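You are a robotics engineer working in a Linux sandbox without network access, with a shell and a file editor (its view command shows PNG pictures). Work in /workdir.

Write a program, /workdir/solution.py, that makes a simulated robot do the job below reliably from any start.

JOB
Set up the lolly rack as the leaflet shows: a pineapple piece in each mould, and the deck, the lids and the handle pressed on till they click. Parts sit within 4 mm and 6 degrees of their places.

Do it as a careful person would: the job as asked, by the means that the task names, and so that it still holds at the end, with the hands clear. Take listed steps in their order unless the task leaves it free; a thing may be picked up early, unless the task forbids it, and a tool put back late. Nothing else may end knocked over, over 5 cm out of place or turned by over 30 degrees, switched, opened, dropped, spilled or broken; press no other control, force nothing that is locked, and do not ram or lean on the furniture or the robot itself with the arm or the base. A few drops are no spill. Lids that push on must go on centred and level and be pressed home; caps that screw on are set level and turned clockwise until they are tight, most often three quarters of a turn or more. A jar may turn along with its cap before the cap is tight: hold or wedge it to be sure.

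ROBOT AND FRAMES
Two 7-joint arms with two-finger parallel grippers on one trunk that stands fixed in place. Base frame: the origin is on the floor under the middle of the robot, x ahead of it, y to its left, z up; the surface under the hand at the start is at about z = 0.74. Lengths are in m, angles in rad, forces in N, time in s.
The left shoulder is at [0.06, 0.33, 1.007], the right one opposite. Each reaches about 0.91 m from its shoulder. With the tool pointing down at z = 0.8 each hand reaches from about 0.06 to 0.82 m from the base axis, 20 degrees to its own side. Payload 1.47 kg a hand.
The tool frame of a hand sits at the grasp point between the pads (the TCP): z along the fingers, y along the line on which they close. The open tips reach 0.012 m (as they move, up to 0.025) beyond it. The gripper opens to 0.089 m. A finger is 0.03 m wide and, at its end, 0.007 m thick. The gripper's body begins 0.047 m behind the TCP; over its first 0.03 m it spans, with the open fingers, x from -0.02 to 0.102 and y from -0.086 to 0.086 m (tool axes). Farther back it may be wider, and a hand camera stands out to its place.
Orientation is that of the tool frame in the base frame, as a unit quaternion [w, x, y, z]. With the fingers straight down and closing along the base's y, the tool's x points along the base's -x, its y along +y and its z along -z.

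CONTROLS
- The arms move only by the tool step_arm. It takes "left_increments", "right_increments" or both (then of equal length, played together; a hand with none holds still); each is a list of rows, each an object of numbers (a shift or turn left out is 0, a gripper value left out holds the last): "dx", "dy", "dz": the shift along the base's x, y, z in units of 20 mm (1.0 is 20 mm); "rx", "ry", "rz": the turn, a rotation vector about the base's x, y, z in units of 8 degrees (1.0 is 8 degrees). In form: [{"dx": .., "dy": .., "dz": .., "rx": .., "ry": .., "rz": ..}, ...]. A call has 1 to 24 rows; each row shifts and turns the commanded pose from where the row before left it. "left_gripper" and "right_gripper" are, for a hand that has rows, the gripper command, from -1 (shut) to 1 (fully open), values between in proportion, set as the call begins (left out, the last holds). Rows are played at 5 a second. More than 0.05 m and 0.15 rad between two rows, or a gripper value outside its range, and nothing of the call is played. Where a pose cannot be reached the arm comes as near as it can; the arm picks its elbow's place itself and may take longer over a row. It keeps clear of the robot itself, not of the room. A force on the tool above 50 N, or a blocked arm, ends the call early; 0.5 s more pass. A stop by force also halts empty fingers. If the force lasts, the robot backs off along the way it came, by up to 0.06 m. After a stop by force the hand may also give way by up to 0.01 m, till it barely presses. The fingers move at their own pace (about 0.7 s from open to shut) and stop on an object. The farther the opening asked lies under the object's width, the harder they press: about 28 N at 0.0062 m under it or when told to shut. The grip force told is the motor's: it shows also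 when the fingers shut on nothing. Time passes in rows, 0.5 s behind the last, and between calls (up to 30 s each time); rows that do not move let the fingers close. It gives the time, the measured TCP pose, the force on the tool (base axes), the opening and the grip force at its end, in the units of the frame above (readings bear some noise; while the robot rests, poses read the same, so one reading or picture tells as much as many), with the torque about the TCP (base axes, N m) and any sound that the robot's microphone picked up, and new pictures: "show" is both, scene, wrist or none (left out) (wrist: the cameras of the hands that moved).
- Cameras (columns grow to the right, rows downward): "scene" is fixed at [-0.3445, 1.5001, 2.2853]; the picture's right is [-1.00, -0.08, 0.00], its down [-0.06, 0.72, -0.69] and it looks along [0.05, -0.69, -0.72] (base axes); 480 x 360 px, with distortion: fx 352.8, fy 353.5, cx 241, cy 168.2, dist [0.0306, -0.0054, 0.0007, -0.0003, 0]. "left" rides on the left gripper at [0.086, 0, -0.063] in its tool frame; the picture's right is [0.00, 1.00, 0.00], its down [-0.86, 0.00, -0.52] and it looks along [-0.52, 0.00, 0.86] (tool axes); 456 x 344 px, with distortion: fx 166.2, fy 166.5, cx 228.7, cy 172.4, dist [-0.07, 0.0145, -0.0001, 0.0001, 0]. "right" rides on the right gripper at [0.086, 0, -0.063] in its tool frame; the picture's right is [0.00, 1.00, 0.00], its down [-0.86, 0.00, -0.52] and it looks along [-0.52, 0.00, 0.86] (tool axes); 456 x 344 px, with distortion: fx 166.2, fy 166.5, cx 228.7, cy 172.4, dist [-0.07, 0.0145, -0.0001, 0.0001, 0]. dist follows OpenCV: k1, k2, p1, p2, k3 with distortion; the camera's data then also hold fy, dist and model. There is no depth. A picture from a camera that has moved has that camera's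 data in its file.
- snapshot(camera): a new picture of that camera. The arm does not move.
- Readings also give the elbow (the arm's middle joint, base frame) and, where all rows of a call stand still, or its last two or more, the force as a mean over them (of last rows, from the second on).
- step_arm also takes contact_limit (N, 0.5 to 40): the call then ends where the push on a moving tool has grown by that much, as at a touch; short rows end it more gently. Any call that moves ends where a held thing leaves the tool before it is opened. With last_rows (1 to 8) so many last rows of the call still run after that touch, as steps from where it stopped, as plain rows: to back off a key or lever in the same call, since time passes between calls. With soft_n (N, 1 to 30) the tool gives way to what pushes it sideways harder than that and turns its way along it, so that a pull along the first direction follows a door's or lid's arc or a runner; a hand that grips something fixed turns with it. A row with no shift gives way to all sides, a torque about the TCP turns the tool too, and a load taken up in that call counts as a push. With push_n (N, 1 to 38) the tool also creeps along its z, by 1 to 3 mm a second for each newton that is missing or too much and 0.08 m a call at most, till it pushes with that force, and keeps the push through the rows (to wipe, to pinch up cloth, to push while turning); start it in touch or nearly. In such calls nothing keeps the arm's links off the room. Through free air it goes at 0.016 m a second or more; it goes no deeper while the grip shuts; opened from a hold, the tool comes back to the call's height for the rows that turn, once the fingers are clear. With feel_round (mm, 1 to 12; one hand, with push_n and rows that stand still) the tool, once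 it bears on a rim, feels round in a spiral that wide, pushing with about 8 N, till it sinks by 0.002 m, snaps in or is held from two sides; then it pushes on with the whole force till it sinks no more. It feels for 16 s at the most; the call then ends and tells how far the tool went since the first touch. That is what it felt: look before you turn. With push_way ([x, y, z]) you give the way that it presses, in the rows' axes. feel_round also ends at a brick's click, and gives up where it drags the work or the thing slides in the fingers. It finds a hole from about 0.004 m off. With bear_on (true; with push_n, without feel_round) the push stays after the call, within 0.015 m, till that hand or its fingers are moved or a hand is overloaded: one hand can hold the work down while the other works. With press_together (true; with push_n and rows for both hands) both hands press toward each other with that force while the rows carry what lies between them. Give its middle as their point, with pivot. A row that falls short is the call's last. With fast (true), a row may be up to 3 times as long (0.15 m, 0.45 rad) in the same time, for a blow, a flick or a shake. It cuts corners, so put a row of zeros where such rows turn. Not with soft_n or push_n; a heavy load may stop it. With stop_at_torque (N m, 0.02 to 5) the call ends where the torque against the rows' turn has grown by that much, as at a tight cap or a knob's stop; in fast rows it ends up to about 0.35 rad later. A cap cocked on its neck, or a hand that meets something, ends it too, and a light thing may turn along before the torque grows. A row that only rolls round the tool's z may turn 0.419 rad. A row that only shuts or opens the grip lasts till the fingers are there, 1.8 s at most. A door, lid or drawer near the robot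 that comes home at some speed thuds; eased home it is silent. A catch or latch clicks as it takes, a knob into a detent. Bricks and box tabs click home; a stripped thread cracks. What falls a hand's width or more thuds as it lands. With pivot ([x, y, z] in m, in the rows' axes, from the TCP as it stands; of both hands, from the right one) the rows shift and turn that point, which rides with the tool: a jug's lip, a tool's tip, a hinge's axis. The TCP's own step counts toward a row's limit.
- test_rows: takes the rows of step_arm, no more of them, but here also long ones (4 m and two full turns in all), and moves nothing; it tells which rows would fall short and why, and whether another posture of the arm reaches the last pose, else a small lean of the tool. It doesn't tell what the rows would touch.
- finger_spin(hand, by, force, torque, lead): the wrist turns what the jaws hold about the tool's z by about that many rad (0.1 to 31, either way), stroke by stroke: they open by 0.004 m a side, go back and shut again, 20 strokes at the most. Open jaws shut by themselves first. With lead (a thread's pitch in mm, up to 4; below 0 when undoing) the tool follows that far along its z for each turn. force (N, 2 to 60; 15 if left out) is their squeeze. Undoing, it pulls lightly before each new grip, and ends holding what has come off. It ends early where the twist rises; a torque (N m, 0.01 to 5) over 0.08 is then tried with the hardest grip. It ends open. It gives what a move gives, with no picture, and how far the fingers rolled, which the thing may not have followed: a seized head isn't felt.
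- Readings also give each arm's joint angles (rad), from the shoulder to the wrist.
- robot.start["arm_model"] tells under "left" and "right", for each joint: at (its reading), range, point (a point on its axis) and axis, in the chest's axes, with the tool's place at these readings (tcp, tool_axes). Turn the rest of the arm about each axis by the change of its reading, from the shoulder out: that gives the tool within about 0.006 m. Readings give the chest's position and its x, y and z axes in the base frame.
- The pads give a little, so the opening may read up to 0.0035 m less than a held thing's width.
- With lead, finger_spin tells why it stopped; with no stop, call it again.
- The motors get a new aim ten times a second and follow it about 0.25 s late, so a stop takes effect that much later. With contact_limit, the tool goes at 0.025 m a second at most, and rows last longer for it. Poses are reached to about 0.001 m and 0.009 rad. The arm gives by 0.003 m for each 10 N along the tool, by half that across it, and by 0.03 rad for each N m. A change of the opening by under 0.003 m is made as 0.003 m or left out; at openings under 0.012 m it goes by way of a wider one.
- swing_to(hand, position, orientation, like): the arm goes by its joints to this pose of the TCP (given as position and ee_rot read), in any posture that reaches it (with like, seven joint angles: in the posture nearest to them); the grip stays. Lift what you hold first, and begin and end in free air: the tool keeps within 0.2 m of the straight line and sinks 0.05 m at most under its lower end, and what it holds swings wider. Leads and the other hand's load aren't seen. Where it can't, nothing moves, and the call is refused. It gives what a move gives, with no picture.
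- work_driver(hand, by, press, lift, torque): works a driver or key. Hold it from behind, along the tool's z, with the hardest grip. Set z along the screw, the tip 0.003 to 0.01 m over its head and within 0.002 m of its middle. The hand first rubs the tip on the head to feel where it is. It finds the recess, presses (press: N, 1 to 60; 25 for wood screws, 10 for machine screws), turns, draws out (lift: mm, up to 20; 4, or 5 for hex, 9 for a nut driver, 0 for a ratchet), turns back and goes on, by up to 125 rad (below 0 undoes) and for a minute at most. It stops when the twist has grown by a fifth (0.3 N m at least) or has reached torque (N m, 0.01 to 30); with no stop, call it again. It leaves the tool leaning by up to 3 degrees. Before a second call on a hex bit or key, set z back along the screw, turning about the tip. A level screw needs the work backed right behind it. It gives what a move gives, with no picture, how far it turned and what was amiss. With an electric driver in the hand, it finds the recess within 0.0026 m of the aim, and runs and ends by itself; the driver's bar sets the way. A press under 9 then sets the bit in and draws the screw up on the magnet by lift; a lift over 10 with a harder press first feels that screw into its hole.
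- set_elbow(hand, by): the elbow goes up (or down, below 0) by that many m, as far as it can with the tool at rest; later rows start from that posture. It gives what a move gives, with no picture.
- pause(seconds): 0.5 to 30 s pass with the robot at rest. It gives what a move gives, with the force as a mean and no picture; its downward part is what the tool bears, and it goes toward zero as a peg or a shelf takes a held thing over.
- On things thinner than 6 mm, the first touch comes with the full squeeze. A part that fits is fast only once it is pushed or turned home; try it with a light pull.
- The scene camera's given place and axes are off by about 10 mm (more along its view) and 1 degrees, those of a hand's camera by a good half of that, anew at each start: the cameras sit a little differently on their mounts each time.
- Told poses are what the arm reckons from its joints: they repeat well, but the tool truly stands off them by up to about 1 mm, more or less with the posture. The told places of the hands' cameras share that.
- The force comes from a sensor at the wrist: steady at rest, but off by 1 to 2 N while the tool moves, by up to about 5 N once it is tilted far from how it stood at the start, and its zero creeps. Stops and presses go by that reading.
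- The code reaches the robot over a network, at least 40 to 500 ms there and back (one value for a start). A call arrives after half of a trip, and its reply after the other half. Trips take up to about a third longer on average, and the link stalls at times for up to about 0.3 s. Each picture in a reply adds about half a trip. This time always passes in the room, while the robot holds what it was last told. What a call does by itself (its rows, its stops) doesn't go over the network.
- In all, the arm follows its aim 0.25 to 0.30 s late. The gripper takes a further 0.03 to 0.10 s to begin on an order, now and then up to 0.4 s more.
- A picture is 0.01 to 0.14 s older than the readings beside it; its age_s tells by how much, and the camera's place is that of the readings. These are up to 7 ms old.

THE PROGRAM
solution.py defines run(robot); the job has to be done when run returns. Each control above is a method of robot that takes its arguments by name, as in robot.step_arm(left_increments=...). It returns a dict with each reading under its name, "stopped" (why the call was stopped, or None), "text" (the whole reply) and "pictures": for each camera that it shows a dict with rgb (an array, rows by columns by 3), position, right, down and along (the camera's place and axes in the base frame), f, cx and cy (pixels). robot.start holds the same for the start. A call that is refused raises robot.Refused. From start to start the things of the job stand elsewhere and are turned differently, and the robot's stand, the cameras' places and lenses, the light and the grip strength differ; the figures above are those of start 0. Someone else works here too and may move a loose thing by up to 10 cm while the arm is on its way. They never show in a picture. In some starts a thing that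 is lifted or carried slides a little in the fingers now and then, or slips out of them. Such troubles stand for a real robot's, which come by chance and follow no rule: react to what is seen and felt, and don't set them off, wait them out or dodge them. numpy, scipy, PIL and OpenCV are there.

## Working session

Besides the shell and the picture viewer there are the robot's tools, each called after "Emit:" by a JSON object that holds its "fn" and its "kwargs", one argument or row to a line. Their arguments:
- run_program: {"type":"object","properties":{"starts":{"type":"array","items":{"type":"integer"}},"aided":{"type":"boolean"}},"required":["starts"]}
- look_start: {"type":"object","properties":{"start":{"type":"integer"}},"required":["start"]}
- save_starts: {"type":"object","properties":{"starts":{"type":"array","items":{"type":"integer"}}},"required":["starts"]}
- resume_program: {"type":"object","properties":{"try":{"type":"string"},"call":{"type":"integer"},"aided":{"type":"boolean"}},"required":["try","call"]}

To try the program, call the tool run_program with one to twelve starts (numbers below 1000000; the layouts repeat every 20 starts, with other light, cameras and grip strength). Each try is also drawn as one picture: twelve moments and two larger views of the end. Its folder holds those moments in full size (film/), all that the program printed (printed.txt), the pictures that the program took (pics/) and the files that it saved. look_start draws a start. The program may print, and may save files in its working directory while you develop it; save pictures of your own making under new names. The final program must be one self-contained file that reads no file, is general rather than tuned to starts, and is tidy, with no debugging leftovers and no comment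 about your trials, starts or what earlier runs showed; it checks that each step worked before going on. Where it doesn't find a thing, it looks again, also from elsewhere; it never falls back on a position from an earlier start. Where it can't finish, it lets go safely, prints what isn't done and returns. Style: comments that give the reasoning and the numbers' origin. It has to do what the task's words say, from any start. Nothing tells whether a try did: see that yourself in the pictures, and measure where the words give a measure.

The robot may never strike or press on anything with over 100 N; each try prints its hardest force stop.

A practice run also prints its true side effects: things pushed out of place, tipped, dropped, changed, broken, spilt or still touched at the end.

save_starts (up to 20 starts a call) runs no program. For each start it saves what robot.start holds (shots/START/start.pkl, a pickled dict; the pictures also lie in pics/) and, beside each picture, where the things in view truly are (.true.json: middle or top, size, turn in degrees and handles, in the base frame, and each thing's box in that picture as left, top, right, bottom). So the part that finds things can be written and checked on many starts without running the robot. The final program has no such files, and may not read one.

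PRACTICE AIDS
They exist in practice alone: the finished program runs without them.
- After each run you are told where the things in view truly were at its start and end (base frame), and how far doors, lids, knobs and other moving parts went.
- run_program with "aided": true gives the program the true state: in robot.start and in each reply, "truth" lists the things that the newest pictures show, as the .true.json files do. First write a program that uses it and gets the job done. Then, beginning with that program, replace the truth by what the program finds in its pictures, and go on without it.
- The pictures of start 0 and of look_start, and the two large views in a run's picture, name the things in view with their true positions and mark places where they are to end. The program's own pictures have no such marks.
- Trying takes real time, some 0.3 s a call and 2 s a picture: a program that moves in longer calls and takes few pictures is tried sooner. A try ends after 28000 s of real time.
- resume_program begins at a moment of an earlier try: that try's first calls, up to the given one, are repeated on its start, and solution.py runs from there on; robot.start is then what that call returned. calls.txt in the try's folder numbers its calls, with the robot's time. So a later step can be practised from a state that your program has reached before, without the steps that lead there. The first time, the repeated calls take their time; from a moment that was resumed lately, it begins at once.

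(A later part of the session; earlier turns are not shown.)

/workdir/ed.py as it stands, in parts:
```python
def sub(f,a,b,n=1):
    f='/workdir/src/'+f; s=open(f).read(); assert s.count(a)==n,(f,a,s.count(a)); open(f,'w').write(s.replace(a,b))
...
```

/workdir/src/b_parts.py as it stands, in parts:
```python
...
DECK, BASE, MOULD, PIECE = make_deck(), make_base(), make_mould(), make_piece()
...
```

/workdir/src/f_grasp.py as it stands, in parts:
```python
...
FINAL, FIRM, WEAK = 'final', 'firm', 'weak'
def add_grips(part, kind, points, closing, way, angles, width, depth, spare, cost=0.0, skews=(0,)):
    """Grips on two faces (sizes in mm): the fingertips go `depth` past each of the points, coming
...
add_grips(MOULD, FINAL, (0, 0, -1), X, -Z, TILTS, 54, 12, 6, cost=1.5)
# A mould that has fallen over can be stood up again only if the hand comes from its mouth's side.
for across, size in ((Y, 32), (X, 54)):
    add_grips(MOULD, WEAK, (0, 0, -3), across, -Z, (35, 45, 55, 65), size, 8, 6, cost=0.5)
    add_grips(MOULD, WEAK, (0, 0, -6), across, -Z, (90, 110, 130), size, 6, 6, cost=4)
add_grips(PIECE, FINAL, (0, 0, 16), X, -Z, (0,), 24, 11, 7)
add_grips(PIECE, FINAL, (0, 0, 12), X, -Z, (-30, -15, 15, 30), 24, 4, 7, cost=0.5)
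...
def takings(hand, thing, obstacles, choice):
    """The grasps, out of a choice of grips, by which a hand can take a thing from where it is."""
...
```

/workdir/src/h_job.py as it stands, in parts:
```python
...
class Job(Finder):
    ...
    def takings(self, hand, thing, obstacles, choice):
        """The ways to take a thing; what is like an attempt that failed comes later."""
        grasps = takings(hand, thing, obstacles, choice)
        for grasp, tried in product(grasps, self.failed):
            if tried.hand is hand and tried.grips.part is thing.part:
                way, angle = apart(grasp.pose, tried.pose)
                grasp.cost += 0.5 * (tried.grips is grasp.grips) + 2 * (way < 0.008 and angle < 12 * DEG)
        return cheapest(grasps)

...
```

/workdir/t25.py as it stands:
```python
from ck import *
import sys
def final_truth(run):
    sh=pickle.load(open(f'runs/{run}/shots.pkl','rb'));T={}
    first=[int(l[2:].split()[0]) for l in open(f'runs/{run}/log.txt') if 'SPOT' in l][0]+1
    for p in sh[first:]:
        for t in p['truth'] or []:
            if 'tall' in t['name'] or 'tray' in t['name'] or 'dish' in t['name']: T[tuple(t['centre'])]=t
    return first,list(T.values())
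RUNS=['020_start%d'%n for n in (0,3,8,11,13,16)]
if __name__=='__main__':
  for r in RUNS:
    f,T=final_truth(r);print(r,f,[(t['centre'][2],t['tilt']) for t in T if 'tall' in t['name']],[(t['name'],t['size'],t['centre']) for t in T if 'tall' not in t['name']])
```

```bash
cd /workdir && cat src/d_arm.py; cat t29.py
```

```text
# ------------------------------------------------------------------------------------------------
# Moving
# ------------------------------------------------------------------------------------------------

class Trouble(Exception):
    """A step did not go as planned; the caller looks again and starts it anew."""


class Slipped(Trouble):
    def __init__(self, hand):
        super().__init__(f'the {hand.load.name} slipped from the {hand.name} hand')
        hand.load.last_seen, hand.grasp = hand.load_pose[:3, 3], None


class Arm:
    """The joints of one arm, to judge which poses it reaches with ease."""

    def __init__(self, model, chest):
        self.at, self.range = np.array(model['at']), np.array(model['range'])
        self.points, self.axes = apply(chest, model['point']), unit(np.array(model['axis']) @ chest[:3, :3].T)
        self.tool = chest @ frame(model['tcp'], np.array(model['tool_axes']).T)
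        self.shoulder = self.points[1]
        # Elbow up and wrist straight: the posture that the arm keeps to when it has the choice.
        self.easy = self.at * (1, 0, 0, 1, 0, 1, 0)
        self.easy_place = self.forward(self.easy[None])[0][0, :3, 3]

    def forward(self, angles):
        """The tool's poses, and each joint's axis and a point on it."""
        T, axes, points = np.tile(np.eye(4), (len(angles), 1, 1)), [], []
        for axis, point, by in zip(self.axes, self.points, (angles - self.at).T):
            axes.append(T[:, :3, :3] @ axis)
            points.append(T[:, :3, :3] @ point + T[:, :3, 3])
            joint = np.tile(np.eye(4), (len(angles), 1, 1))
            joint[:, :3, :3] = turn(by[:, None] * axis)
            joint[:, :3, 3] = point - joint[:, :3, :3] @ point
            T = T @ joint
        return T @ self.tool, np.stack(axes, 1), np.stack(points, 1)

    def solve(self, poses):
        """Joint angles for the poses, and the strain of each: 0 is easy, 1 or more is out of reach."""
        poses = np.asarray(poses)
        out, ahead = poses[:, :3, 3] - 0.2 * poses[:, :3, 2] - self.shoulder, self.easy_place - self.shoulder
        easy = np.tile(self.easy, (len(poses), 1))
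        easy[:, 0] += self.axes[0, 2] * (np.arctan2(out[:, 1], out[:, 0]) - np.arctan2(ahead[1], ahead[0]))
        q = easy.copy()
        for k in range(16):
            # Six joints bring the tool's place and z axis there; the seventh then gives the twist.
            T, axes, points = self.forward(q)
            miss = np.c_[poses[:, :3, 3] - T[:, :3, 3], 0.3 * (poses[:, :3, 2] - T[:, :3, 2])]
            slope = np.concatenate([np.cross(axes, T[:, None, :3, 3] - points),
                                    0.3 * np.cross(axes, T[:, None, :3, 2])], -1)[:, :6]
            ease = 0.002 * (k < 10) * np.array([0, 0, 1, 0, 0.3, 0])
            pull = (slope @ miss[..., None])[..., 0] + ease * (easy - q)[:, :6]
            step = np.linalg.solve(slope @ slope.swapaxes(1, 2) + np.diag(ease + 0.0006), pull[..., None])[..., 0]
            q[:, :6] = np.clip(q[:, :6] + np.clip(step, -0.4, 0.4), *self.range[:6].T * 0.95)
        q[:, 6] = np.arctan2((np.cross(T[:, :3, 0], poses[:, :3, 0]) * axes[:, 6]).sum(1),
                             (T[:, :3, 0] * poses[:, :3, 0]).sum(1))
        stretch = np.linalg.norm(points[:, 5] - self.shoulder, axis=1)      # 0.649 with a straight arm
        strain = np.max([ramp(stretch, 0.56, 0.636), ramp(-stretch, -0.26, -0.15), ramp(np.abs(q[:, 6]), 2.2, 2.9),
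                         ramp(np.abs(q[:, 4]), 1.4, 2.4), ramp(np.linalg.norm(miss, axis=1), 0.002, 0.004)], 0)
        return q, strain


def between(A, B, step=0.035, extra_twist=0.0):
    """Poses from A to B in rows of at most `step` and 0.13 rad. The tool's z swings the short way;
    a whole extra turn about it lets the wrist go round the other way."""
    swing = unit(np.cross(A[:3, 2], B[:3, 2])) * np.arccos(np.clip(A[:3, 2] @ B[:3, 2], -1, 1))
    twist = turn_of((turn(swing) @ A[:3, :3]).T @ B[:3, :3])[2] + extra_twist
    shift = B[:3, 3] - A[:3, 3]
    n = int(max(np.linalg.norm(shift) / step, np.hypot(np.linalg.norm(swing), twist) / 0.13)) + 1
    return [frame(A[:3, 3] + s * shift, turn(s * swing) @ A[:3, :3] @ turn(s * twist * Z))
            for s in np.arange(1, n + 1) / n]


def through(corners, step=0.025):
    """Poses along straight lines; a still row at each corner keeps the arm from cutting it."""
    return [T for A, B in zip(corners, corners[1:]) if not np.allclose(A, B) for T in between(A, B, step) + [B]]


def rows_through(poses):
    """step_arm's rows, in its units of 20 mm and 8 degrees, from the first pose through the rest."""
    steps = [np.r_[(B[:3, 3] - A[:3, 3]) / 0.02, turn_of(B[:3, :3] @ A[:3, :3].T) / (8 * DEG)]
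             for A, B in zip(poses, poses[1:])]
    return [dict(zip(('dx', 'dy', 'dz', 'rx', 'ry', 'rz'), map(float, step))) for step in steps]


def backed(poses, by):
    return poses @ frame(-Z * by)


def lifted(poses, by):
    return frame(Z * by) @ poses


HOVER = 0.05        # a hand comes and goes straight along its fingers for this far
DOWN = np.diag([-1.0, 1.0, -1.0])
CAMERA = np.array([0.086, 0, -0.063])
# Stiffness of the joints in N m per rad, from how far the tool gives under a known push.
STIFFNESS = np.array([700, 700, 650, 650, 70, 70, 70])


class Hand:
    def __init__(self, robot, name):
        self.robot, self.name, self.other = robot, name, None
        start = robot.start
        self.arm = Arm(start['arm_model'][name], frame(start['chest position'], np.array(start['chest axes']).T))
        self.side = np.sign(self.arm.shoulder[1])
        self.mount_fix = np.eye(4)
        self.grasp, self.sounds, self.patch = None, '', None
        self.read(start)
        self.aim = self.pose

    def read(self, reply):
        w, x, y, z = reply[self.name + '_ee_rot']
        self.pose = frame(reply[self.name + '_position'], Rotation.from_quat([x, y, z, w]).as_matrix())
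        self.gap, self.squeeze = reply[self.name + '_finger_gap'], reply[self.name + '_grip_force']
        self.wrench = np.r_[reply[self.name + '_force'], reply[self.name + '_ft_torque']]
        self.joints = np.array(reply[self.name + '_joint angles'])

    @property
    def load(self):
        return self.grasp and self.grasp.grips.part

    @property
    def load_pose(self):
        return self.pose @ inv(self.grasp.held)

    def boxes(self):
        return gripper_boxes(self.gap) + (placed(inv(self.grasp.held), self.load.boxes) if self.load else [])

    def call(self, control, **arguments):
        try:
            reply = control(**arguments)
        except self.robot.Refused as reason:
            raise Trouble(f'the {self.name} hand may not move so: {reason}')
        self.sounds += reply.get('heard') or ''
        for hand in (self, self.other):
            hand.read(reply)
        return reply['stopped']

    def send(self, poses, **options):
        """One call of step_arm through the poses; gives the reason if it stopped early."""
        stopped = self.call(self.robot.step_arm, **{self.name + '_increments': rows_through([self.aim] + poses)}, **options)
        # Rows add to the commanded pose, which a stop puts where the tool is.
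        self.aim = self.pose if stopped else poses[-1]
        for hand in (self, self.other):
            if hand.load and (hand.gap < max(hand.grasp.grips.width - 0.012, 0.001) or hand.squeeze < 0.6):
                raise Slipped(hand)
        return stopped

    def play(self, poses, **options):
        while poses:
            stopped = self.send(poses[:24], **options)
            way, angle = apart(self.aim, self.pose)
            if way > 0.0025 or angle > 1.5 * DEG:
                self.aim = self.pose
            if stopped or way > 0.03:
                return stopped or 'out of reach'
            poses = poses[24:] and between(self.aim, poses[24]) + poses[25:]
        return None

    def follow(self, poses, exact=False, **options):
        """Go through the poses, with two still rows to settle, and make sure of the arrival. The
        joints stick by about 0.5 mm and 0.4 degrees; for an exact arrival that is commanded on top."""
        stopped = self.play(poses + poses[-1:] * 2, **options)
        for _ in range(2):
            if stopped or (np.array(apart(self.pose, poses[-1])) < np.array([1.5 * MM, 0.7 * DEG]) / (1 + 2 * exact)).all():
                break
            self.aim = self.pose
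            stopped = self.play(between(self.aim, poses[-1], 0.005) + poses[-1:] * 2, **options)
        way, angle = apart(self.pose, poses[-1])
        if stopped or way > 0.004 or angle > 2.5 * DEG:
            raise Trouble(f'the {self.name} hand did not get there: {stopped or "out of reach"}')

    def straight(self, target, step=0.012, **options):
        self.follow(between(self.aim, target, step), **options)

    def open_to(self, gap):
        """The command runs in proportion from -1 (shut) to 1 (open)."""
        self.play([self.aim], **{self.name + '_gripper': float(np.clip(2 * gap / OPEN - 1, -1, 1))})

    def pinch(self, grips):
        """Shut the fingers and make sure that they hold something of the right width. Fruit dents
        from about 7 N; asking for 1.7 mm less than its width gives about 4 N, and each mm more 4.5 N.
        The fingers make no move under 3 mm, so a step of 1 mm goes by way of a wider opening."""
        part = grips.part
        asked = grips.width + (0.002 if grips.kind == WEAK else -0.0017) if part is PIECE else 0
        self.open_to(asked)
        while self.squeeze < 1.5 and asked > max(grips.width - 0.008, 0.009):
            asked -= 0.001
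            self.open_to(asked + 0.005)
            self.open_to(asked)
        if self.squeeze < 1.5 or self.gap < 0.001 or abs(self.gap - grips.width) > 0.004 and part is not PIECE:
            raise Trouble(f'the {self.name} hand did not get hold of the {part.name}')

    def let_go(self, grips):
        """Open and draw back along the fingers."""
        self.grasp = None
        self.open_to(grips.opening)
        self.play(between(self.aim, backed(self.aim, HOVER), 0.01) + [backed(self.aim, HOVER)] * 2)

    def press(self, point, idle):
        """Push the held part straight down through a point, harder by steps, till it clicks. The
        joints are springs, so a command straight down would also push sideways and drag the rack:
        the command leads the tool by just as much as the springs give under the wanted force."""
        rest, self.sounds = self.pose, ''
        for force in (5, 12, 22, 30, 36, 41, 45):
            T, axes, points = (value[0] for value in self.arm.forward(self.joints[None]))
            jacobian = np.c_[np.cross(axes, T[:3, 3] - points), axes]
            wanted = force * np.r_[Z, np.cross(point - self.pose[:3, 3], Z)]
            # Side forces are taken back by 60 % a step only, as the joints' stiffness is not known better.
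            missing = (wanted - self.wrench + idle) * (0.6, 0.6, 1, 0.6, 0.6, 0.6)
            lead = -jacobian.T @ (jacobian @ missing / STIFFNESS)
            lead += np.r_[rest[:2, 3] - self.pose[:2, 3], 0, turn_of(rest[:3, :3] @ self.pose[:3, :3].T)]
            target = frame(self.aim[:3, 3] + lead[:3], turn(lead[3:]) @ self.aim[:3, :3])
            clicked = 'snap' in self.sounds
            if self.send(between(self.aim, target, 0.003) + [target] * 2) or clicked:
                break
        self.send(between(self.aim, self.pose, 0.005) + [self.pose] * 2)
        return 'snap' in self.sounds

    def reaches(self, poses):
        """Ask the robot whether it could go through these poses from where it is."""
        picks = np.unique(np.linspace(0, len(poses) - 1, 24).round().astype(int))
        try:
            reply = self.robot.test_rows(**{self.name + '_increments': rows_through([self.aim] + [poses[k] for k in picks])})
        except self.robot.Refused:
            return False
        return 'short' not in reply['text']

    def routes(self, target, obstacles):
        """Free ways to the target, the shorter first: straight, or up and perhaps back, across and down."""
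        ends, boxes = np.array([self.aim, target]), self.boxes()
        # What an end lies within is judged apart, so that it does not excuse meeting anything else.
        within = [clearance(ends, boxes, [obstacle]).min() < 0 for obstacle in obstacles]
        groups = [[obstacle for obstacle, kind in zip(obstacles, within) if kind == wanted] for wanted in (True, False)]
        at_ends = [clearance(ends, boxes, group) - 0.002 for group in groups]

        def free(poses):
            """20 mm of room are kept, but for the last bit at an end that has less."""
            away = np.linalg.norm(np.array(poses)[:, None, :3, 3] - ends[:, :3, 3], axis=-1)
            return all((clearance(poses, boxes, group) >= np.minimum((room + 0.1 * away).min(1), 0.02)).all()
                       for group, room in zip(groups, at_ends))

        def climb(T, height, back):
            towards = unit((self.arm.shoulder - T[:3, 3]) * (1, 1, 0))
            for corner in (T, lifted(T, 0.05), backed(T, 0.06), backed(T, 0.12)):
                corners = [T, corner, shifted(corner, Z * max(height - corner[2, 3], 0) + back * towards)]
                if free([T] + through(corners, 0.01)):
                    return corners
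            return None

        low, high = np.sort(ends[:, 2, 3])
        for height, back in [(0, 0), (max(low + 0.05, 0.93), 0), (0.98, 0.05), (high + 0.06, 0), (1.04, 0.1), (1.12, 0.17)]:
            up, down = climb(self.aim, height, back), climb(target, height, back)
            for extra in (0, 2 * np.pi, -2 * np.pi) if up and down else ():
                if free(between(up[-1], down[-1], 0.015, extra)):
                    yield through(up, 0.035) + between(up[-1], down[-1], 0.035, extra) + down[-1:] + through(down[::-1])

    def route(self, target, obstacles, then=()):
        """A way to the target that is free and in reach, also for the poses that are to follow."""
        for poses in self.routes(target, list(obstacles) + [TABLE_BOX] + placed(self.other.pose, self.other.boxes())):
            twist = np.unwrap(np.r_[self.joints[6], self.arm.solve(poses)[0][:, 6]])
            if np.abs(twist[1:]).max() < 3.3 and abs(twist[-1]) < np.pi and self.reaches(poses + list(then)):
                return poses
        return None

    def unwind(self):
        """In rows the shoulder's first and third joints drift against each other till one is at its
        end. A swing on the spot, in free air, brings the easy posture back."""
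        easy = self.arm.solve([self.pose])[0][0]
        if np.abs(easy - self.joints).max() > 0.9:
            x, y, z, w = Rotation.from_matrix(self.pose[:3, :3]).as_quat().tolist()
            self.call(self.robot.swing_to, hand=self.name, position=self.pose[:3, 3].tolist(), orientation=[w, x, y, z], like=easy.tolist())
            self.aim = self.pose

    def view(self):
        picture = self.robot.snapshot(camera=self.name)['pictures'][self.name]
        robot = placed(self.pose, gripper_boxes(self.gap)) + placed(self.other.pose, gripper_boxes(self.other.gap))
        return View(picture, self, robot)
from t25 import *
O=pickle.load(open('o26.pkl','rb'));R=[o for o in O if o[2] is not None and o[5]<4]
def fake(job):
    for h in job.hands:
        h.joints=h.arm.solve([h.pose])[0][0]; h.gap=OPEN
        def follow(poses,h=h,**k): h.pose=h.aim=poses[-1]; h.joints=h.arm.solve([h.pose])[0][0]
        h.follow=follow; h.unwind=lambda:None
    def lay(h,d):
        P=lifted(h.load_pose,-d+.012);job.add(h.load,P);print(' -> lay t%.0f'%(tilt_of(P)/DEG),end='')
    job.lay_down=lay
for r in RUNS:
  for i in range(6):
    B=sorted([o for o in R if o[0]==r and o[4]==i],key=lambda o:-o[3][1])
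    if not B: continue
    job=load(r);job.things=[t for t in job.things if t.part is not MOULD];fake(job);job.add(MOULD,B[0][2]);t=time.time()
    print(r[4:],pp(B[0][2]),end='')
    for _ in range(4):
        try:
            g=job.choose(MOULD);h=g.hand;at=g.thing.pose@g.pose;h.gap=g.grips.opening
            rt=h.route(backed(at,HOVER),job.obstacles())
            print(' | %s %s w%d a%d c%.1f%s'%(h.name[0],g.grips.kind,g.grips.width*1000,180-tilt_of(g.held)/DEG,g.cost,'' if rt else ' NOROUTE'),end='')
            job.things.remove(g.thing);h.grasp=g;h.gap=g.grips.width;h.follow([shifted(at,g.out+CLEAR*g.out[:2].any())])
            if g.grips.kind==FINAL and np.isfinite(leavings(h,MOULD,g.grips,g.held[None],job.goals(MOULD),job.obstacles()).min()): print(' PUT',end='');break
            if job.meetings(MOULD,g,job.obstacles()): print(' PASS',end='');break
            job.set_aside(h);h.grasp=None;h.follow([lifted(h.pose,.1)])
        except Trouble as e: print('  ',e,end='');break
    print(' %.0fs'%(time.time()-t))
```

```bash
cd /workdir && cat src/a_geom.py src/b_parts.py; cat src/y_dev.py; cat build.sh
```

```text
from itertools import product

import numpy as np
import cv2
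from scipy import ndimage
from scipy.spatial.transform import Rotation

MM = 0.001
X, Y, Z = np.eye(3)
DEG = np.pi / 180


def turn(vector):
    return Rotation.from_rotvec(vector).as_matrix()


def turn_of(matrix):
    return Rotation.from_matrix(matrix).as_rotvec()


def unit(v):
    return v / (np.linalg.norm(v, axis=-1, keepdims=True) + 1e-12)


def frame(place=(0, 0, 0), axes=None):
    T = np.eye(4)
    T[:3, 3] = place
    if axes is not None:
        T[:3, :3] = axes
    return T


def level(x, y, z, yaw):
    return frame((x, y, z), turn(Z * yaw))


def inv(T):
    return frame(-T[:3, :3].T @ T[:3, 3], T[:3, :3].T)


def apply(T, points):
    return np.asarray(points) @ T[:3, :3].T + T[:3, 3]


def shifted(T, by):
    return frame(T[:3, 3] + by, T[:3, :3])


def yaw_of(T):
    return np.arctan2(T[1, 0], T[0, 0])


def tilt_of(T):
    return np.arccos(np.clip(T[2, 2], -1, 1))


def apart(A, B):
    """Distance and angle between two poses."""
    return np.linalg.norm(A[:3, 3] - B[:3, 3]), np.linalg.norm(turn_of(A[:3, :3] @ B[:3, :3].T))


HALF_TURN = frame(axes=np.diag([-1.0, -1.0, 1.0]))


def twin_nearest(T, to):
    """Every part looks the same after half a turn about its z; pick the twin nearest to a pose."""
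    return T if T[:3, 0] @ to[:3, 0] + T[:3, 1] @ to[:3, 1] >= 0 else T @ HALF_TURN


def rounded(length, width, radius=0.0, at=(0, 0), along=(6, 4), arc=3):
    """Outline of a rounded rectangle, anticlockwise."""
    corners = []
    for k, (sx, sy) in enumerate([(1, 1), (-1, 1), (-1, -1), (1, -1)]):
        a = (k + np.linspace(0, 1, arc + 1 if radius else 1)) * np.pi / 2
        middle = np.array([sx * (length / 2 - radius), sy * (width / 2 - radius)])
        corners.append(middle + radius * np.c_[np.cos(a), np.sin(a)])
    ring = []
    for k in range(4):
        ring += [corners[k], np.linspace(corners[k][-1], corners[(k + 1) % 4][0], along[k % 2] + 1)[1:-1]]
    return np.vstack(ring) + at


def circle(radius, at=(0, 0), n=10):
    a = np.arange(n) * 2 * np.pi / n
    return radius * np.c_[np.cos(a), np.sin(a)] + at


def divided(corners, n):
    corners = np.asarray(corners, float)
    return np.vstack([np.linspace(a, b, n, endpoint=False) for a, b in zip(corners, np.roll(corners, -1, 0))])


def raised(ring, height, plane='xy'):
    """A flat outline in mm as points in m, in one of a part's planes."""
    order = {'xy': [0, 1, 2], 'xz': [0, 2, 1], 'yz': [2, 0, 1]}[plane]
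    return np.c_[ring, np.full(len(ring), height)][:, order] * MM


class Shape:
    """A part as convex solids and flat plates, with points and tangents along its edges."""

    def __init__(self):
        self.solids, self.faces = [], []
        self.points, self.tangents = np.zeros((0, 3)), np.zeros((0, 3))

    def edges(self, starts, ends):
        self.points = np.vstack([self.points, (starts + ends) / 2])
        self.tangents = np.vstack([self.tangents, unit(ends - starts)])

    def ring(self, ring):
        self.edges(ring, np.roll(ring, -1, 0))

    def solid(self, bottom, top, steps=0):
        self.solids.append(np.vstack([bottom, top]))
        self.ring(bottom)
        self.ring(top)
        for k in range(steps):
            self.edges(bottom + (top - bottom) * k / steps, bottom + (top - bottom) * (k + 1) / steps)
        return self

    def plate(self, rings, low, high, plane='xy', slices=3):
        for height in np.linspace(low, high, slices):
            self.faces.append([raised(ring, height, plane) for ring in rings])
        for ring in self.faces[-1] + self.faces[-slices]:
            self.ring(ring)
        return self


def box(x, y, z, T=np.eye(4)):
    """A box from its spans in mm in the frame T, as (pose of its middle, half sizes)."""
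    spans = np.sort(np.array([x, y, z], float), axis=1) * MM
    return T @ frame(spans.mean(1)), (spans[:, 1] - spans[:, 0]) / 2


def placed(T, boxes):
    return [(T @ pose, half) for pose, half in boxes]


def distance(points, boxes):
    """How far each point is from the nearest box; below 0 inside one."""
    nearest = np.full(points.shape[:-1], 1.0)
    for pose, half in boxes:
        q = np.abs((points - pose[:3, 3]) @ pose[:3, :3]) - half
        outside = np.maximum(q, 0)
        inside = np.minimum(np.maximum(np.maximum(q[..., 0], q[..., 1]), q[..., 2]), 0)
        nearest = np.minimum(nearest, np.sqrt(np.einsum('...i,...i', outside, outside)) + inside)
    return nearest


def clearance(poses, boxes, obstacles, enough=0.03):
    """For each pose of a body made of boxes, the gap to the nearest obstacle, up to `enough` and
    below 0 where they overlap. Two boxes are apart if one of 15 axes separates them."""
    middles = np.reshape(poses, (-1, 1, 4, 4)) @ np.array([pose for pose, _ in boxes])
    halves = np.array([half for _, half in boxes])
    least = np.full(len(middles), enough)
    for pose, half in obstacles:
        offset = (middles[..., :3, 3] - pose[:3, 3]) @ pose[:3, :3]
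        rough = np.linalg.norm(np.maximum(np.abs(offset) - half, 0), axis=-1) - np.linalg.norm(halves, axis=1)
        n, k = np.nonzero(rough < least[:, None])
        if len(n):
            own = middles[n, k, :3, :3].swapaxes(1, 2) @ pose[:3, :3]
            axes = np.hstack([np.broadcast_to(np.eye(3), own.shape), own] + [np.cross(own, e) for e in (X, Y, Z)])
            length = np.linalg.norm(axes, axis=-1)
            gap = (np.abs(axes @ offset[n, k, :, None]) - np.abs(axes @ own.swapaxes(1, 2)) @ halves[k, :, None])
            gap = (gap[..., 0] - np.abs(axes) @ half - 1e-6) / (length + 1e-9)
            np.minimum.at(least, n, gap.max(1))
    return least


def lowest(poses, boxes):
    """For each pose of a body made of boxes, the height of its lowest corner."""
    return np.min([(poses @ pose)[:, 2, 3] - np.abs((poses @ pose)[:, 2, :3]) @ half for pose, half in boxes], 0)


def breed(cost_of, places, axes, shift, swing, broods):
    """Better poses by random steps that shrink as they go. `broods` tells how many of the best go
    on, and for how many rounds. Gives places, axes and costs, the best first."""
    chance, cost, size = np.random.default_rng(len(places)), cost_of(places, axes), 1.0
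    for count, rounds in broods:
        keep = np.resize(np.argsort(cost)[:count], max(count, 60))
        places, axes, cost = places[keep], axes[keep], cost[keep]
        for _ in range(rounds):
            step, size = chance.normal(size=(len(cost), 6)) * size, 0.95 * size
            new_places, new_axes = places + shift * step[:, :3], turn(swing * step[:, 3:]) @ axes
            new_cost = cost_of(new_places, new_axes)
            better = new_cost < cost
            places[better], axes[better], cost[better] = new_places[better], new_axes[better], new_cost[better]
    order = np.argsort(cost)
    return places[order], axes[order], cost[order]


def random_axes(chance, count):
    return Rotation.from_quat(chance.normal(size=(count, 4))).as_matrix()


def lattice(x, y, z):
    return np.stack(np.meshgrid(x, y, z, indexing='ij'), -1).reshape(-1, 3)


# ------------------------------------------------------------------------------------------------
# The parts. Sizes are in mm, measured on calibrated close-ups of the set. In each part's frame x
# is its long way and z is up when it is in its place.
# ------------------------------------------------------------------------------------------------

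TABLE = 0.74
TABLE_BOX = box((0, 2000), (-1500, 1500), (-100, 0), frame(Z * TABLE))
CELLS = [(68 * i, 36 * j) for j in (1, -1) for i in (-1, 0, 1)]
DECK_SEAT = 56 * MM             # top of the base's end walls
PEG_TOP = 64 * MM
MOULD_HEIGHT = 85 * MM
RIM_SEAT = 91 * MM              # a mould's rim over the table when it stands in the rack
HOLDER_TOP = 54 * MM
HANDLE_SEAT = 59 * MM           # the legs stand on the deck's plate, in sockets 12 mm deep


class Part(Shape):
    """A shape with its colour, boxes that enclose it, and marks to search for it by: layers of
    (colour, height, points that have this colour, points that have not)."""

    def __init__(self, name, colour):
        super().__init__()
        self.name, self.colour, self.boxes, self.marks, self.grips = name, colour, [], [], []
        self.last_seen = None

    @property
    def middle(self):
        return np.mean([pose[:3, 3] for pose, _ in self.boxes], 0)


def grid_mm(xs, ys):
    return np.array([(x, y) for x in xs for y in ys], float)


def make_deck():
    deck = Part('deck', 'yellow')
    holes = [rounded(51.4, 30, 8, cell, along=(4, 2), arc=2) for cell in CELLS]
    deck.plate([rounded(240, 130, 10, along=(20, 10))] + holes, 0, 3, slices=2)
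    for ring, top in [(rounded(136, 8), 21)] + [(rounded(19, 21, 3, (x, 0), (1, 1)), 15) for x in (-109, 109)]:
        deck.solids.append(np.vstack([raised(ring, 3), raised(ring, top)]))
    deck.boxes = [box((-120, 120), (-65, 65), (0, 3)), box((-68, 68), (-4, 4), (3, 21))]
    deck.boxes += [box((99 * side, 119 * side), (-11, 11), (3, 15)) for side in (-1, 1)]
    deck.marks = [('yellow', 3, grid_mm((-108, -34, 34, 108), (-58, -36, 0, 36, 58)),
                   np.vstack([CELLS, grid_mm((-90, 0, 90), (-77, 77)), grid_mm((-132, 132), (-40, 40))]))]
    return deck


def make_base():
    base = Part('base', 'blue')
    floor = rounded(240, 130, 10, along=(24, 12))
    base.solid(raised(floor, 0), raised(floor, 10))
    for side in (-1, 1):
        for y0, y1, low in [(-57.5, -35, 10), (35, 57.5, 10), (-57.5, 57.5, 39)]:
            ring = rounded(11.4, y1 - y0, at=(112 * side, (y0 + y1) / 2), along=(1, 3 if low == 10 else 12))
            base.solid(raised(ring, low), raised(ring, 54), steps=5 if low == 10 else 1)
        for y in (-46, 46):
            base.solids.append(np.vstack([raised(circle(2.5, (112 * side, y)), 54),
                                          raised(circle(1.5, (112 * side, y)), 64)]))
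        base.boxes.append(box((106 * side, 118 * side), (-58, 58), (0, 60)))
    base.boxes.append(box((-120, 120), (-65, 65), (0, 10)))
    base.marks = [('blue', 10, grid_mm((-100, -50, 0, 50, 100), (-55, 0, 55)), grid_mm((-60, 0, 60), (-80, 80))),
                  ('blue', 54, grid_mm((-112, 112), (-50, -25, 0, 25, 50)), grid_mm((-135, 135), (-30, 30)))]
    return base


def make_mould():
    """Only the white rim of a clear mould shows well; the frame is in the rim's middle."""
    mould = Part('mould', 'rim')
    mould.ring(raised(rounded(52, 30, 7, along=(10, 5), arc=3), -1.5))
    mould.boxes = [box((-27, 27), (-16, 16), (-85, 0))]
    mould.marks = [('rim', 0, rounded(52, 30, 7, along=(5, 2), arc=1),
                    np.vstack([rounded(40, 18, along=(3, 1)), rounded(64, 42, along=(3, 2))]))]
    return mould


def make_piece():
    piece = Part('pineapple piece', 'yellow')
    ring = rounded(24, 12, along=(6, 4))
    piece.solid(raised(ring, 0), raised(ring, 16), steps=3)
    piece.boxes = [box((-12, 12), (-7, 7), (0, 16))]
    piece.marks = [('yellow', 14, grid_mm((-9, -3, 3, 9), (-3, 3)), rounded(46, 36, 14, along=(2, 1), arc=2))]
    return piece


def make_lid():
    """The frame is in the plate's underside, where the lid rests on a mould's rim."""
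    lid = Part('lid', 'green')
    plate = rounded(58, 36, 9, along=(10, 5), arc=4)
    lid.solid(raised(plate, 0), raised(plate, 3))
    lid.solid(raised(rounded(45, 24, 5), -6), raised(rounded(49, 27, 6), 0))
    a = np.linspace(np.pi, 2 * np.pi, 7)
    side = np.linspace(-6, -46, 11)[:-1]
    stick = np.vstack([np.c_[np.full(10, -6), side], np.c_[6 * np.cos(a), 6 * np.sin(a) - 46],
                       np.c_[np.full(10, 6), side[::-1]]])
    lid.solid(raised(stick, -1.2, 'xz'), raised(stick, 1.2, 'xz'))
    half = [(8, 3), (9.5, 13), (14, 24), (7.5, 22), (9, 32), (3.5, 27)]
    lid.plate([divided(half + [(0, 37)] + [(-x, z) for x, z in half[::-1]], 2)], -5, 5, 'xz', slices=6)
    lid.boxes = [box((-29, 29), (-10, 10), (0, 3)), box((-22, 22), (-18, 18), (0, 3)),
                 box((-26.5, 26.5), (-15.5, 15.5), (0, 3)), box((-23, 23), (-12.5, 12.5), (-6, 0)),
                 box((-6, 6), (-1.3, 1.3), (-52, -6)), box((-9.5, 9.5), (-5, 5), (3, 35)),
                 box((-13, 13), (-5, 5), (16, 25))]
    return lid


def make_handle():
    """The frame is midway between the tips of the legs."""
    handle = Part('handle', 'red')
    a = np.linspace(0, np.pi / 2, 5)
    for side in (-1, 1):
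        rails = []
        for out in (-3.6, 3.6):
            path = np.vstack([np.c_[np.full(9, 109 + out), np.linspace(0, 76, 10)[:-1]],
                              np.c_[90 + (19 + out) * np.cos(a), 76 + (19 + out) * np.sin(a)],
                              np.c_[np.linspace(90, 39, 7)[1:], np.full(6, 95 + out)]]) * (side, 1)
            rails += [raised(path, y, 'xz') for y in (-4.9, 4.9)]
        for rail in rails:
            handle.edges(rail[:-1], rail[1:])
        handle.solids += [np.vstack([rail[k:k + 2] for rail in rails]) for k in range(len(rails[0]) - 1)]
        handle.boxes += [box((105 * side, 113 * side), (-5, 5), (0, 86)),
                         box((96 * side, 109 * side), (-5, 5), (82, 97))]
    sleeve = rounded(78, 15, along=(10, 2))
    handle.solid(raised(sleeve, 88), raised(sleeve, 101), steps=2)
    handle.boxes += [box((-98, 98), (-5, 5), (91, 99)), box((-39, 39), (-7.5, 7.5), (88, 101))]
    handle.marks = [('red', 96, grid_mm(range(-100, 101, 20), (0,)), grid_mm((-70, 0, 70), (-25, 25)))]
    return handle


def make_holder():
    """The two slotted bars in which lids stand and the two blocks in which the handle stands."""
    holder = Part('holder', 'wood')
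    for side in (-1, 1):
        bar = rounded(234, 28, at=(0, 45 * side), along=(20, 3))
        block = rounded(25, 25, at=(110 * side, 125), along=(3, 3))
        holder.solid(raised(bar, 4), raised(bar, 54), steps=4).solid(raised(block, 4), raised(block, 27), steps=2)
        holder.boxes += [box((-117, 117), (31 * side, 59 * side), (0, 54)),
                         box((97 * side, 123 * side), (112, 138), (0, 27))]
    holder.boxes.append(box((-135, 135), (-92, 152), (-10, 4)))
    along = (-110, -41, 0, 41, 110)
    holder.marks = [('wood', 54, grid_mm(along, (-53, -37, 37, 53)),
                     np.vstack([grid_mm(along, (-85, 0, 85)), grid_mm((-135, 135), (-45, 45))])),
                    ('wood', 27, grid_mm((-118, -102, 102, 118), (125,)), grid_mm((-60, 60), (125,)))]
    return holder


def make_leaflet():
    """An A3 sheet that leans back by 30 degrees on a prop; it is known by its coloured drawings."""
    leaflet = Part('leaflet', None)
    lean = frame((0, 0, 0.0045), turn(-X * 30 * DEG))
    leaflet.boxes = [box((-212, 212), (0, 5), (0, 303), lean), box((-212, 212), (75, 170), (0, 125))]
    drawings = [('blue', 185, (-175, -150, -125), (-200, -102)), ('blue', 165, (-70, -51, -30), (0, 102)),
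                ('yellow', 211, (-70, -51, -30), (-102, 0)), ('green', 86, (-165, -154, 35, 60), (-102, 0)),
                ('green', 79, (127, 152, 176), (95, 205)), ('green', 51, (127, 152, 176), (95, 205)),
                ('yellow', 90, (115, 140, 165, 190), (95,)), ('yellow', 42, (115, 140, 165, 190), (0,)),
                ('blue', 55, (12, 80, 90), (-5, 102))]
    for colour, up, on, off in drawings:
        _, back, height = apply(lean, Z * up * MM) / MM
        leaflet.marks.append((colour, height, grid_mm(on, (back,)), grid_mm(off, (back,))))
    return leaflet


DECK, BASE, MOULD, PIECE = make_deck(), make_base(), make_mould(), make_piece()
LID, HANDLE, HOLDER, LEAFLET = make_lid(), make_handle(), make_holder(), make_leaflet()

OPEN = 0.0888


def tip_reach(gap):
    """The fingers swing on 55 mm links, so their tips lie 12 mm (open) to 25 mm past the TCP."""
    return np.sqrt(0.055 ** 2 - (gap / 2 - 0.009) ** 2) - 0.030


def gripper_boxes(gap):
    """The gripper in its tool frame: fingers and links first, then palm, body and camera."""
    pad, tip = gap / 2 / MM, tip_reach(gap) / MM
    boxes = []
    for s in (-1, 1):
        boxes += [box((-16, 16), (s * pad, s * (pad + 7)), (tip - 9, tip)),
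                  box((-16, 16), (s * pad, s * (pad + 13)), (tip - 40, tip - 9)),
                  box((-15, 15), (s * (pad + 2), s * (pad + 24)), (tip - 54, tip - 35)),
                  box((-15, 15), (s * (pad + 4), s * (pad + 36)), (tip - 72, tip - 48)),
                  box((-15, 15), (s * 20, s * max(60, pad + 41)), (-100, tip - 68))]
    return boxes + [box((-20, 27), (-54, 54), (-80, -47)), box((-38, 38), (-52, 52), (-290, -72)),
                    box((68, 102), (-24, 24), (-100, -47))]


# ---- development only ----
import pickle as _pk, time as _time, io as _io, base64 as _b64, zlib as _zl, traceback as _tb, builtins as _bi, os as _os
_LOG = {'views': [], 'calls': 0, 'clock': 0, 'checks': {}, 'fits': [], 'troubles': [], 'track': []}
_lines = []
LIMIT = 2300
def pp(T): return '(%.1f %.1f %.1f y%.1f t%.1f)' % (*(T[:3, 3] * 1000), yaw_of(T) / DEG, tilt_of(T) / DEG)
def p6(T): return str(np.r_[T[:3, 3] * 1000, turn_of(T[:3, :3]) / DEG].round(1).tolist())
def log(*a):
    _lines.append('[v%d c%d %ds] ' % (len(_LOG['views']) - 1, _LOG['calls'], _LOG['clock']) + ' '.join(str(x) for x in a))
def print(*a):
    log('PRINT', *a); _LOG['troubles'].append(' '.join(map(str, a)))
_init = View.__init__
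def _keep(self, picture, hand, robot_boxes):
    _init(self, picture, hand, robot_boxes); self.picture = {k: picture[k] for k in picture}
    self.number = len(_LOG['views']); self.gap = hand.gap; self.held = hand.grasp.held if hand.load else None
    _LOG['views'].append(dict(self.picture, hand=hand.name, tp=self.tool[:3, 3], tR=self.tool[:3, :3], gap=hand.gap, robot=robot_boxes, grasp=self.held, fix=hand.mount_fix))
View.__init__ = _keep
_fit_together = fit_together
def fit_together(views, items, reaches=(6, 4, 3, 2, 2), calibrate=None):
    out = _fit_together(views, items, reaches, calibrate)
    who = [f.name for f in _tb.extract_stack()[:-1] if f.name not in ('fit', '<genexpr>', '<listcomp>', 'wrapped')][-1]
    for (part, T, _), f in zip(items, out):
        if who != 'locate':
            _LOG['fits'].append((who, part.name, [v.number for v in views], T, f.pose, f.support, f.count))
            if f.support > .2 or not who.startswith('spot'): log('  fit#%d' % (len(_LOG['fits']) - 1), who, part.name, pp(f.pose), p6(inv(T) @ f.pose), '%.2f %d' % (f.support, f.count))
    if calibrate:
        log('  mount', p6(calibrate.mount_fix))
        for v in _LOG['views']:
            if v['hand'] == calibrate.name: v['fix'] = calibrate.mount_fix
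    return out
class _Robot:
    def __init__(s, r): s.r = r; s.start = r.start; s.Refused = r.Refused
    def __getattr__(s, n):
        def call(**k):
            _LOG['calls'] += 1
            if _LOG['clock'] > LIMIT: raise TimeoutError('dev limit')
            try: out = getattr(s.r, n)(**k)
            except s.r.Refused as e:
                log('REFUSED', n, e); raise
            _LOG['clock'] = out.get('clock', _LOG['clock'])
            who = [f.name for f in _tb.extract_stack()[:-1]]
            if n == 'test_rows' and 'short' in out['text']: log('  test:', out['text'][:200].replace('\n', ' '))
            if n == 'swing_to': log('  swing', k['hand'], np.round(k['like'], 1).tolist(), np.round(out[k['hand'] + '_joint angles'], 1).tolist(), out['stopped'] or '')
            if n == 'step_arm':
                h = 'left' if 'left_increments' in k else 'right'
                _LOG['track'].append((_LOG['calls'], h, out[h + '_position'], out[h + '_ee_rot'], out[h + '_elbow'], out[h + '_joint angles'], out[h + '_force'], out[h + '_finger_gap']))
                if 'short' in out['text']: log('  SHORT', out['text'][out['text'].index('short') - 30:][:170].replace('\n', ' '))
                if out['stopped'] and 'lower' not in who or out.get('heard') or 'press' in who or 'pinch' in who:
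                    log('  ', [w for w in who if w in ('press', 'pinch', 'take', 'put', 'hand_over', 'look', 'park', 'let_go', 'travel', 'line_up', 'lay_down')], h, (np.array(out[h + '_position']) * 1000).round(1).tolist(), 'F', out[h + '_force'], out[h + '_ft_torque'], 'gap', out[h + '_finger_gap'], out[h + '_grip_force'], (out['stopped'] or '')[:40], out.get('heard') or '')
            return out
        return call
_PARTS = [DECK, BASE, MOULD, PIECE, LID, HANDLE, HOLDER, LEAFLET]
_SHARED = _PARTS + [g for p in _PARTS for g in p.grips]
def _save(job):
    class P(_pk.Pickler):
        def persistent_id(s, o):
            if isinstance(o, Part): return ('part', o.name)
            if isinstance(o, Grips) and o in o.part.grips: return ('grips', o.part.name, o.part.grips.index(o))
            if isinstance(o, Grips): return ('adhoc', o.part.name, {k: v for k, v in vars(o).items() if k != 'part'})
            if isinstance(o, Hand): return ('hand', o.name)
            if isinstance(o, Thing): return ('thing', id(o), o.part.name, o.pose.tolist(), None if o.seat is None else o.seat.tolist())
    b = _io.BytesIO()
    P(b).dump(({k: v for k, v in vars(job).items() if k != 'failed'}, [dict(mount_fix=h.mount_fix, aim=h.aim, patch=h.patch, grasp=h.grasp and vars(h.grasp)) for h in job.hands], [p.last_seen for p in _PARTS]))
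    return _b64.b64encode(_zl.compress(b.getvalue())).decode()
def _load(job, text):
    names, things = {p.name: p for p in _PARTS}, {}
    class U(_pk.Unpickler):
        def persistent_load(s, k):
            if k[0] == 'part': return names[k[1]]
            if k[0] == 'grips': return names[k[1]].grips[k[2]]
            if k[0] == 'adhoc': return Grips(names[k[1]], **k[2])
            if k[0] == 'hand': return getattr(job, k[1])
            return things.setdefault(k[1], Thing(names[k[2]], np.array(k[3]), None if k[4] is None else np.array(k[4])))
    a, b, c = U(_io.BytesIO(_zl.decompress(_b64.b64decode(text)))).load()
    vars(job).update(a)
    for h, d in zip(job.hands, b):
        vars(h).update(d)
        if h.grasp: h.grasp = Grasp.__new__(Grasp); vars(h.grasp).update(d['grasp'])
    for p, l in zip(_PARTS, c): p.last_seen = l
    job.fixtures = job.fixtures or [box((-130, 130), (72, 190), (-4, 14), level(*job.usual[DECK], -np.pi / 2))]
    job.mark_patches(); job.usual.setdefault(BASE, job.usual[PIECE] + .17 * X)
def _trace(cls, name, say):
    inner = getattr(cls, name)
    def wrapped(self, *a, **k):
        log(name, say(self, *a)); return inner(self, *a, **k)
    setattr(cls, name, wrapped)
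def _check(job, part):
    _LOG['checks'][_LOG['calls']] = _save(job); return '%s open %d known %d  CHECKPOINT %d' % (part.name, len(job.open_seats[part]), len(job.loose(part)), _LOG['calls'])
_trace(Job, 'advance', _check)
_trace(Job, 'take', lambda s, g: '%s %s %s g%d w%d cost %.1f tilt %d out %s' % (g.hand.name, pp(g.thing.pose), g.grips.kind, (g.thing.part.grips + [g.grips]).index(g.grips), g.grips.width * 1000, g.cost, 180 - tilt_of(g.thing.pose @ g.pose) / DEG, (g.out * 1000).round()))
_trace(Job, 'put', lambda s, h, k: '%s %s tilt %d' % (h.name, pp(s.goals(h.load)[k]), 180 - tilt_of(h.grasp.held) / DEG))
_trace(Job, 'hand_over', lambda s, h: h.name)
_trace(Job, 'set_aside', lambda s, h: h.name + ' ' + h.load.name)
_trace(Hand, 'press', lambda s, p, i: '%s part at %s idle %s' % (pp(s.pose), pp(s.load_pose), i))
_trace(Hand, 'let_go', lambda s, g: pp(s.load_pose) if s.load else '')
_send = Hand.send
_LOG['press'] = []
def send(self, poses, **k):
    who = [f.name for f in _tb.extract_stack()[:-1]]
    before = (self.aim, self.pose, self.wrench, self.joints)
    out = _send(self, poses, **k)
    if 'press' in who: _LOG['press'].append((self.name, self.load.name, before, (poses[-1], self.pose, self.wrench, self.joints), self.sounds))
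    if 'lower' in who and 'follow' not in who and 'contact_limit' in k: log('   probe', pp(self.load_pose), 'lag', p6(inv(frame(before[0][:3, 3])) @ before[1] @ inv(frame(axes=before[0][:3, :3]))), 'stop' if out else '')
    return out
Hand.send = send
_run = run
RESUME = None
def run(robot):
    t0 = _time.time()
    if RESUME:
        _LOG['calls'] = RESUME[0]
        Job.work = lambda job: (_load(job, RESUME[1]), job.assemble())
    try: _run(_Robot(robot))
    except Exception: print(_tb.format_exc())
    log('real', round(_time.time() - t0), 'cpu', round(_time.process_time()))
    _pk.dump(_LOG['views'], open('shots.pkl', 'wb'))
    _pk.dump(dict(checks=_LOG['checks'], fits=_LOG['fits'], press=_LOG['press'], track=_LOG['track']), open('notes.pkl', 'wb'))
    open('log.txt', 'w').write('\n'.join(_lines) + '\n')
    _bi.print('%d s, %d notes; last: %s' % (_LOG['clock'], len(_LOG['troubles']), _LOG['troubles'][-1].replace('^', '').replace('~', '')[-200:]))
#!/bin/bash
# build.sh -> final solution ; build.sh dev [x.py] -> with logging (+ extra code) ; build.sh resume RUN CALL [x.py]
cd /workdir
if [ "$1" = dev ]; then cat src/[a-y]_*.py $2 > solution.py
elif [ "$1" = resume ]; then cat src/[a-y]_*.py $4 > solution.py
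  python -c "import pickle;print('RESUME = (%d, %r)'%($3,pickle.load(open('runs/$2/notes.pkl','rb'))['checks'][$3]))" >> solution.py
else cat src/[a-x]_*.py > solution.py; fi
python -m py_compile solution.py && wc -l solution.py
```

```bash
cd /workdir && cat ed.py && cat t25.py && cat > p9.py <<'EOF'
from ed import *
sub('src/f_grasp.py', """# A mould that has fallen over can be stood up again only if the hand comes from its mouth's side.
for across, size in ((Y, 32), (X, 54)):
    add_grips(MOULD, WEAK, (0, 0, -3), across, -Z, (35, 45, 55, 65), size, 8, 6, cost=0.5)
    add_grips(MOULD, WEAK, (0, 0, -6), across, -Z, (90, 110, 130), size, 6, 6, cost=4)
""", """for across, size in ((Y, 32), (X, 54)):
    add_grips(MOULD, WEAK, [(0, 0, -3), (0, 0, -9)], across, -Z, (35, 45, 55, 62, 90, 110, 130), size, 7, 6, cost=0.5)
""")
sub('src/h_job.py', '''        """The ways to take a thing; what is like an attempt that failed comes later."""
        grasps = takings(hand, thing, obstacles, choice)
''', '''        """The ways to take a thing; what is like an attempt that failed comes later. So does a grip
        on a fallen mould that is not from its mouth's side, as the hand cannot stand it up with that."""
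        grasps = takings(hand, thing, obstacles, choice)
        for grasp in grasps if thing.part is MOULD else ():
            grasp.cost += 4 * (grasp.held[2, 2] > -0.4)
''')
EOF
python p9.py && ./build.sh dev && time python t29.py
```

```text
def sub(f,a,b,n=1):
    f='/workdir/src/'+f; s=open(f).read(); assert s.count(a)==n,(f,a,s.count(a)); open(f,'w').write(s.replace(a,b))
def span(f,a,b,new):
    f='/workdir/src/'+f; s=open(f).read(); assert s.count(a)==1,(f,a,s.count(a)); i=s.index(a); j=s.index(b,i) if b else len(s); open(f,'w').write(s[:i]+new+s[j:])
from ck import *
import sys
def final_truth(run):
    sh=pickle.load(open(f'runs/{run}/shots.pkl','rb'));T={}
    first=[int(l[2:].split()[0]) for l in open(f'runs/{run}/log.txt') if 'SPOT' in l][0]+1
    for p in sh[first:]:
        for t in p['truth'] or []:
            if 'tall' in t['name'] or 'tray' in t['name'] or 'dish' in t['name']: T[tuple(t['centre'])]=t
    return first,list(T.values())
RUNS=['020_start%d'%n for n in (0,3,8,11,13,16)]
if __name__=='__main__':
  for r in RUNS:
    f,T=final_truth(r);print(r,f,[(t['centre'][2],t['tilt']) for t in T if 'tall' in t['name']],[(t['name'],t['size'],t['centre']) for t in T if 'tall' not in t['name']])Traceback (most recent call last):
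  File "/workdir/p9.py", line 2, in <module>
    sub('src/f_grasp.py', """# A mould that has fallen over can be stood up again only if the hand comes from its mouth's side.
    ~~~^^^^^^^^^^^^^^^^^^^^^^^^^^^^^^^^^^^^^^^^^^^^^^^^^^^^^^^^^^^^^^^^^^^^^^^^^^^^^^^^^^^^^^^^^^^^^^^^^^^^^^^^^^^^^^^^^^^^^^^^
    for across, size in ((Y, 32), (X, 54)):
    ^^^^^^^^^^^^^^^^^^^^^^^^^^^^^^^^^^^^^^^
    ...<3 lines>...
        add_grips(MOULD, WEAK, [(0, 0, -3), (0, 0, -9)], across, -Z, (35, 45, 55, 62, 90, 110, 130), size, 7, 6, cost=0.5)
        ^^^^^^^^^^^^^^^^^^^^^^^^^^^^^^^^^^^^^^^^^^^^^^^^^^^^^^^^^^^^^^^^^^^^^^^^^^^^^^^^^^^^^^^^^^^^^^^^^^^^^^^^^^^^^^^^^^
    """)
    ^^^^
  File "/workdir/ed.py", line 2, in sub
    f='/workdir/src/'+f; s=open(f).read(); assert s.count(a)==n,(f,a,s.count(a)); open(f,'w').write(s.replace(a,b))
                           ~~~~^^^
FileNotFoundError: [Errno 2] No such file or directory: '/workdir/src/src/f_grasp.py'
```

```bash
cd /workdir && sed -i "s#'src/#'#" p9.py && python p9.py && ./build.sh dev && time python t29.py
```

```text
2138 solution.py
start0 (797.6 541.1 755.3 y80.2 t87.3) | l weak w51 a125 c5.6 -> lay t87 | l final w54 a50 c2.6 PUT 4s
start0 (539.7 504.2 760.4 y71.5 t86.6) | l weak w53 a61 c1.8 -> lay t0 | l final w32 a0 c0.0 PUT 5s
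start0 (653.0 359.0 773.3 y-98.6 t87.7) | l weak w32 a89 c5.3 -> lay t88 | l final w32 a30 c0.3 PUT 5s
start0 (559.3 543.9 774.1 y-115.8 t87.1) | l weak w54 a61 c2.4 -> lay t0 | l final w32 a0 c0.0 PUT 1s
start3 (700.4 310.7 825.9 y73.4 t1.5) | l final w32 a9 c0.1 PUT 0s
start3 (433.0 520.2 786.8 y-83.8 t75.7) | l final w32 a30 c0.3 PUT 0s
start3 (714.3 402.4 760.1 y141.9 t94.1) | l weak w52 a139 c5.5 -> lay t94 | l final w54 a50 c2.9 PUT 5s
start3 (649.7 193.4 761.7 y92.9 t86.1) | l weak w52 a109 c5.6 -> lay t86 | l final w54 a39 c2.7 PUT 5s
start8 (411.1 553.6 785.0 y87.3 t73.7) | l final w32 a30 c0.4 PUT 0s
start8 (364.1 30.5 762.7 y-6.1 t88.4) | r final w54 a59 c2.7 PUT 0s
start8 (333.5 427.5 771.8 y-67.6 t79.4) | r final w54 a9 c2.7 PUT 0s
start8 (523.3 287.3 837.7 y-141.3 t17.2) | l final w32 a0 c0.0 PUT 0s
start8 (670.1 518.2 761.7 y138.6 t96.2) | l weak w52 a128 c5.5 -> lay t96 | l final w54 a39 c3.5 PUT 5s
start8 (624.0 398.8 769.1 y-79.6 t78.1) | l weak w52 a51 c1.7 -> lay t0 | l final w32 a0 c0.0 PUT 5s
start11 (631.3 169.8 756.7 y-172.4 t86.8) | l weak w51 a56 c3.0 -> lay t0 | l final w32 a0 c0.0 PUT 5s
start11 (650.7 367.2 763.0 y2.9 t90.4)   no mould is to be had 4s
start11 (412.1 429.5 772.0 y79.5 t86.3) | l final w32 a50 c0.7 PUT 0s
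start11 (520.8 342.2 834.6 y130.8 t8.4) | l final w32 a9 c0.0 PUT 0s
start11 (597.1 388.4 773.9 y7.3 t85.8) | l weak w54 a61 c2.5 -> lay t0 | l final w32 a0 c0.0 PUT 1s
start13 (331.8 112.1 770.3 y116.6 t76.5) | l final w54 a30 c2.9 PUT 0s
start13 (492.9 545.9 760.4 y116.2 t87.2) | l weak w54 a55 c2.6 -> lay t0 | l final w32 a0 c0.0 PUT 5s
start13 (459.5 395.8 761.3 y-176.5 t92.3) | l weak w51 a62 c1.5 -> lay t0 | l final w32 a0 c0.0 PUT 5s
start13 (851.1 438.2 755.3 y62.0 t87.4) | l weak w52 a149 c6.0 -> lay t87 | l weak w54 a54 c1.7 -> lay t0 | l final w32 a0 c0.0 PUT 5s
start16 (650.2 610.9 755.5 y43.7 t85.8) | l weak w50 a44 c3.4 -> lay t0 | l final w32 a0 c0.0 PUT 5s
start16 (734.2 192.8 755.6 y112.4 t86.2) | l weak w52 a117 c5.5 -> lay t86 | l final w54 a39 c2.3 PUT 5s
start16 (426.9 673.2 767.4 y-87.8 t86.9) | l final w32 a20 c0.6 PUT 0s
start16 (603.8 275.8 827.3 y54.3 t31.3) | l final w32 a20 c0.2 PUT 0s
start16 (792.8 506.7 756.6 y131.7 t92.8) | l weak w53 a130 c6.9 -> lay t93 | r final w54 a39 c2.0 PUT 4s
real	1m15.648s
user	1m14.260s
sys	0m0.197s
```

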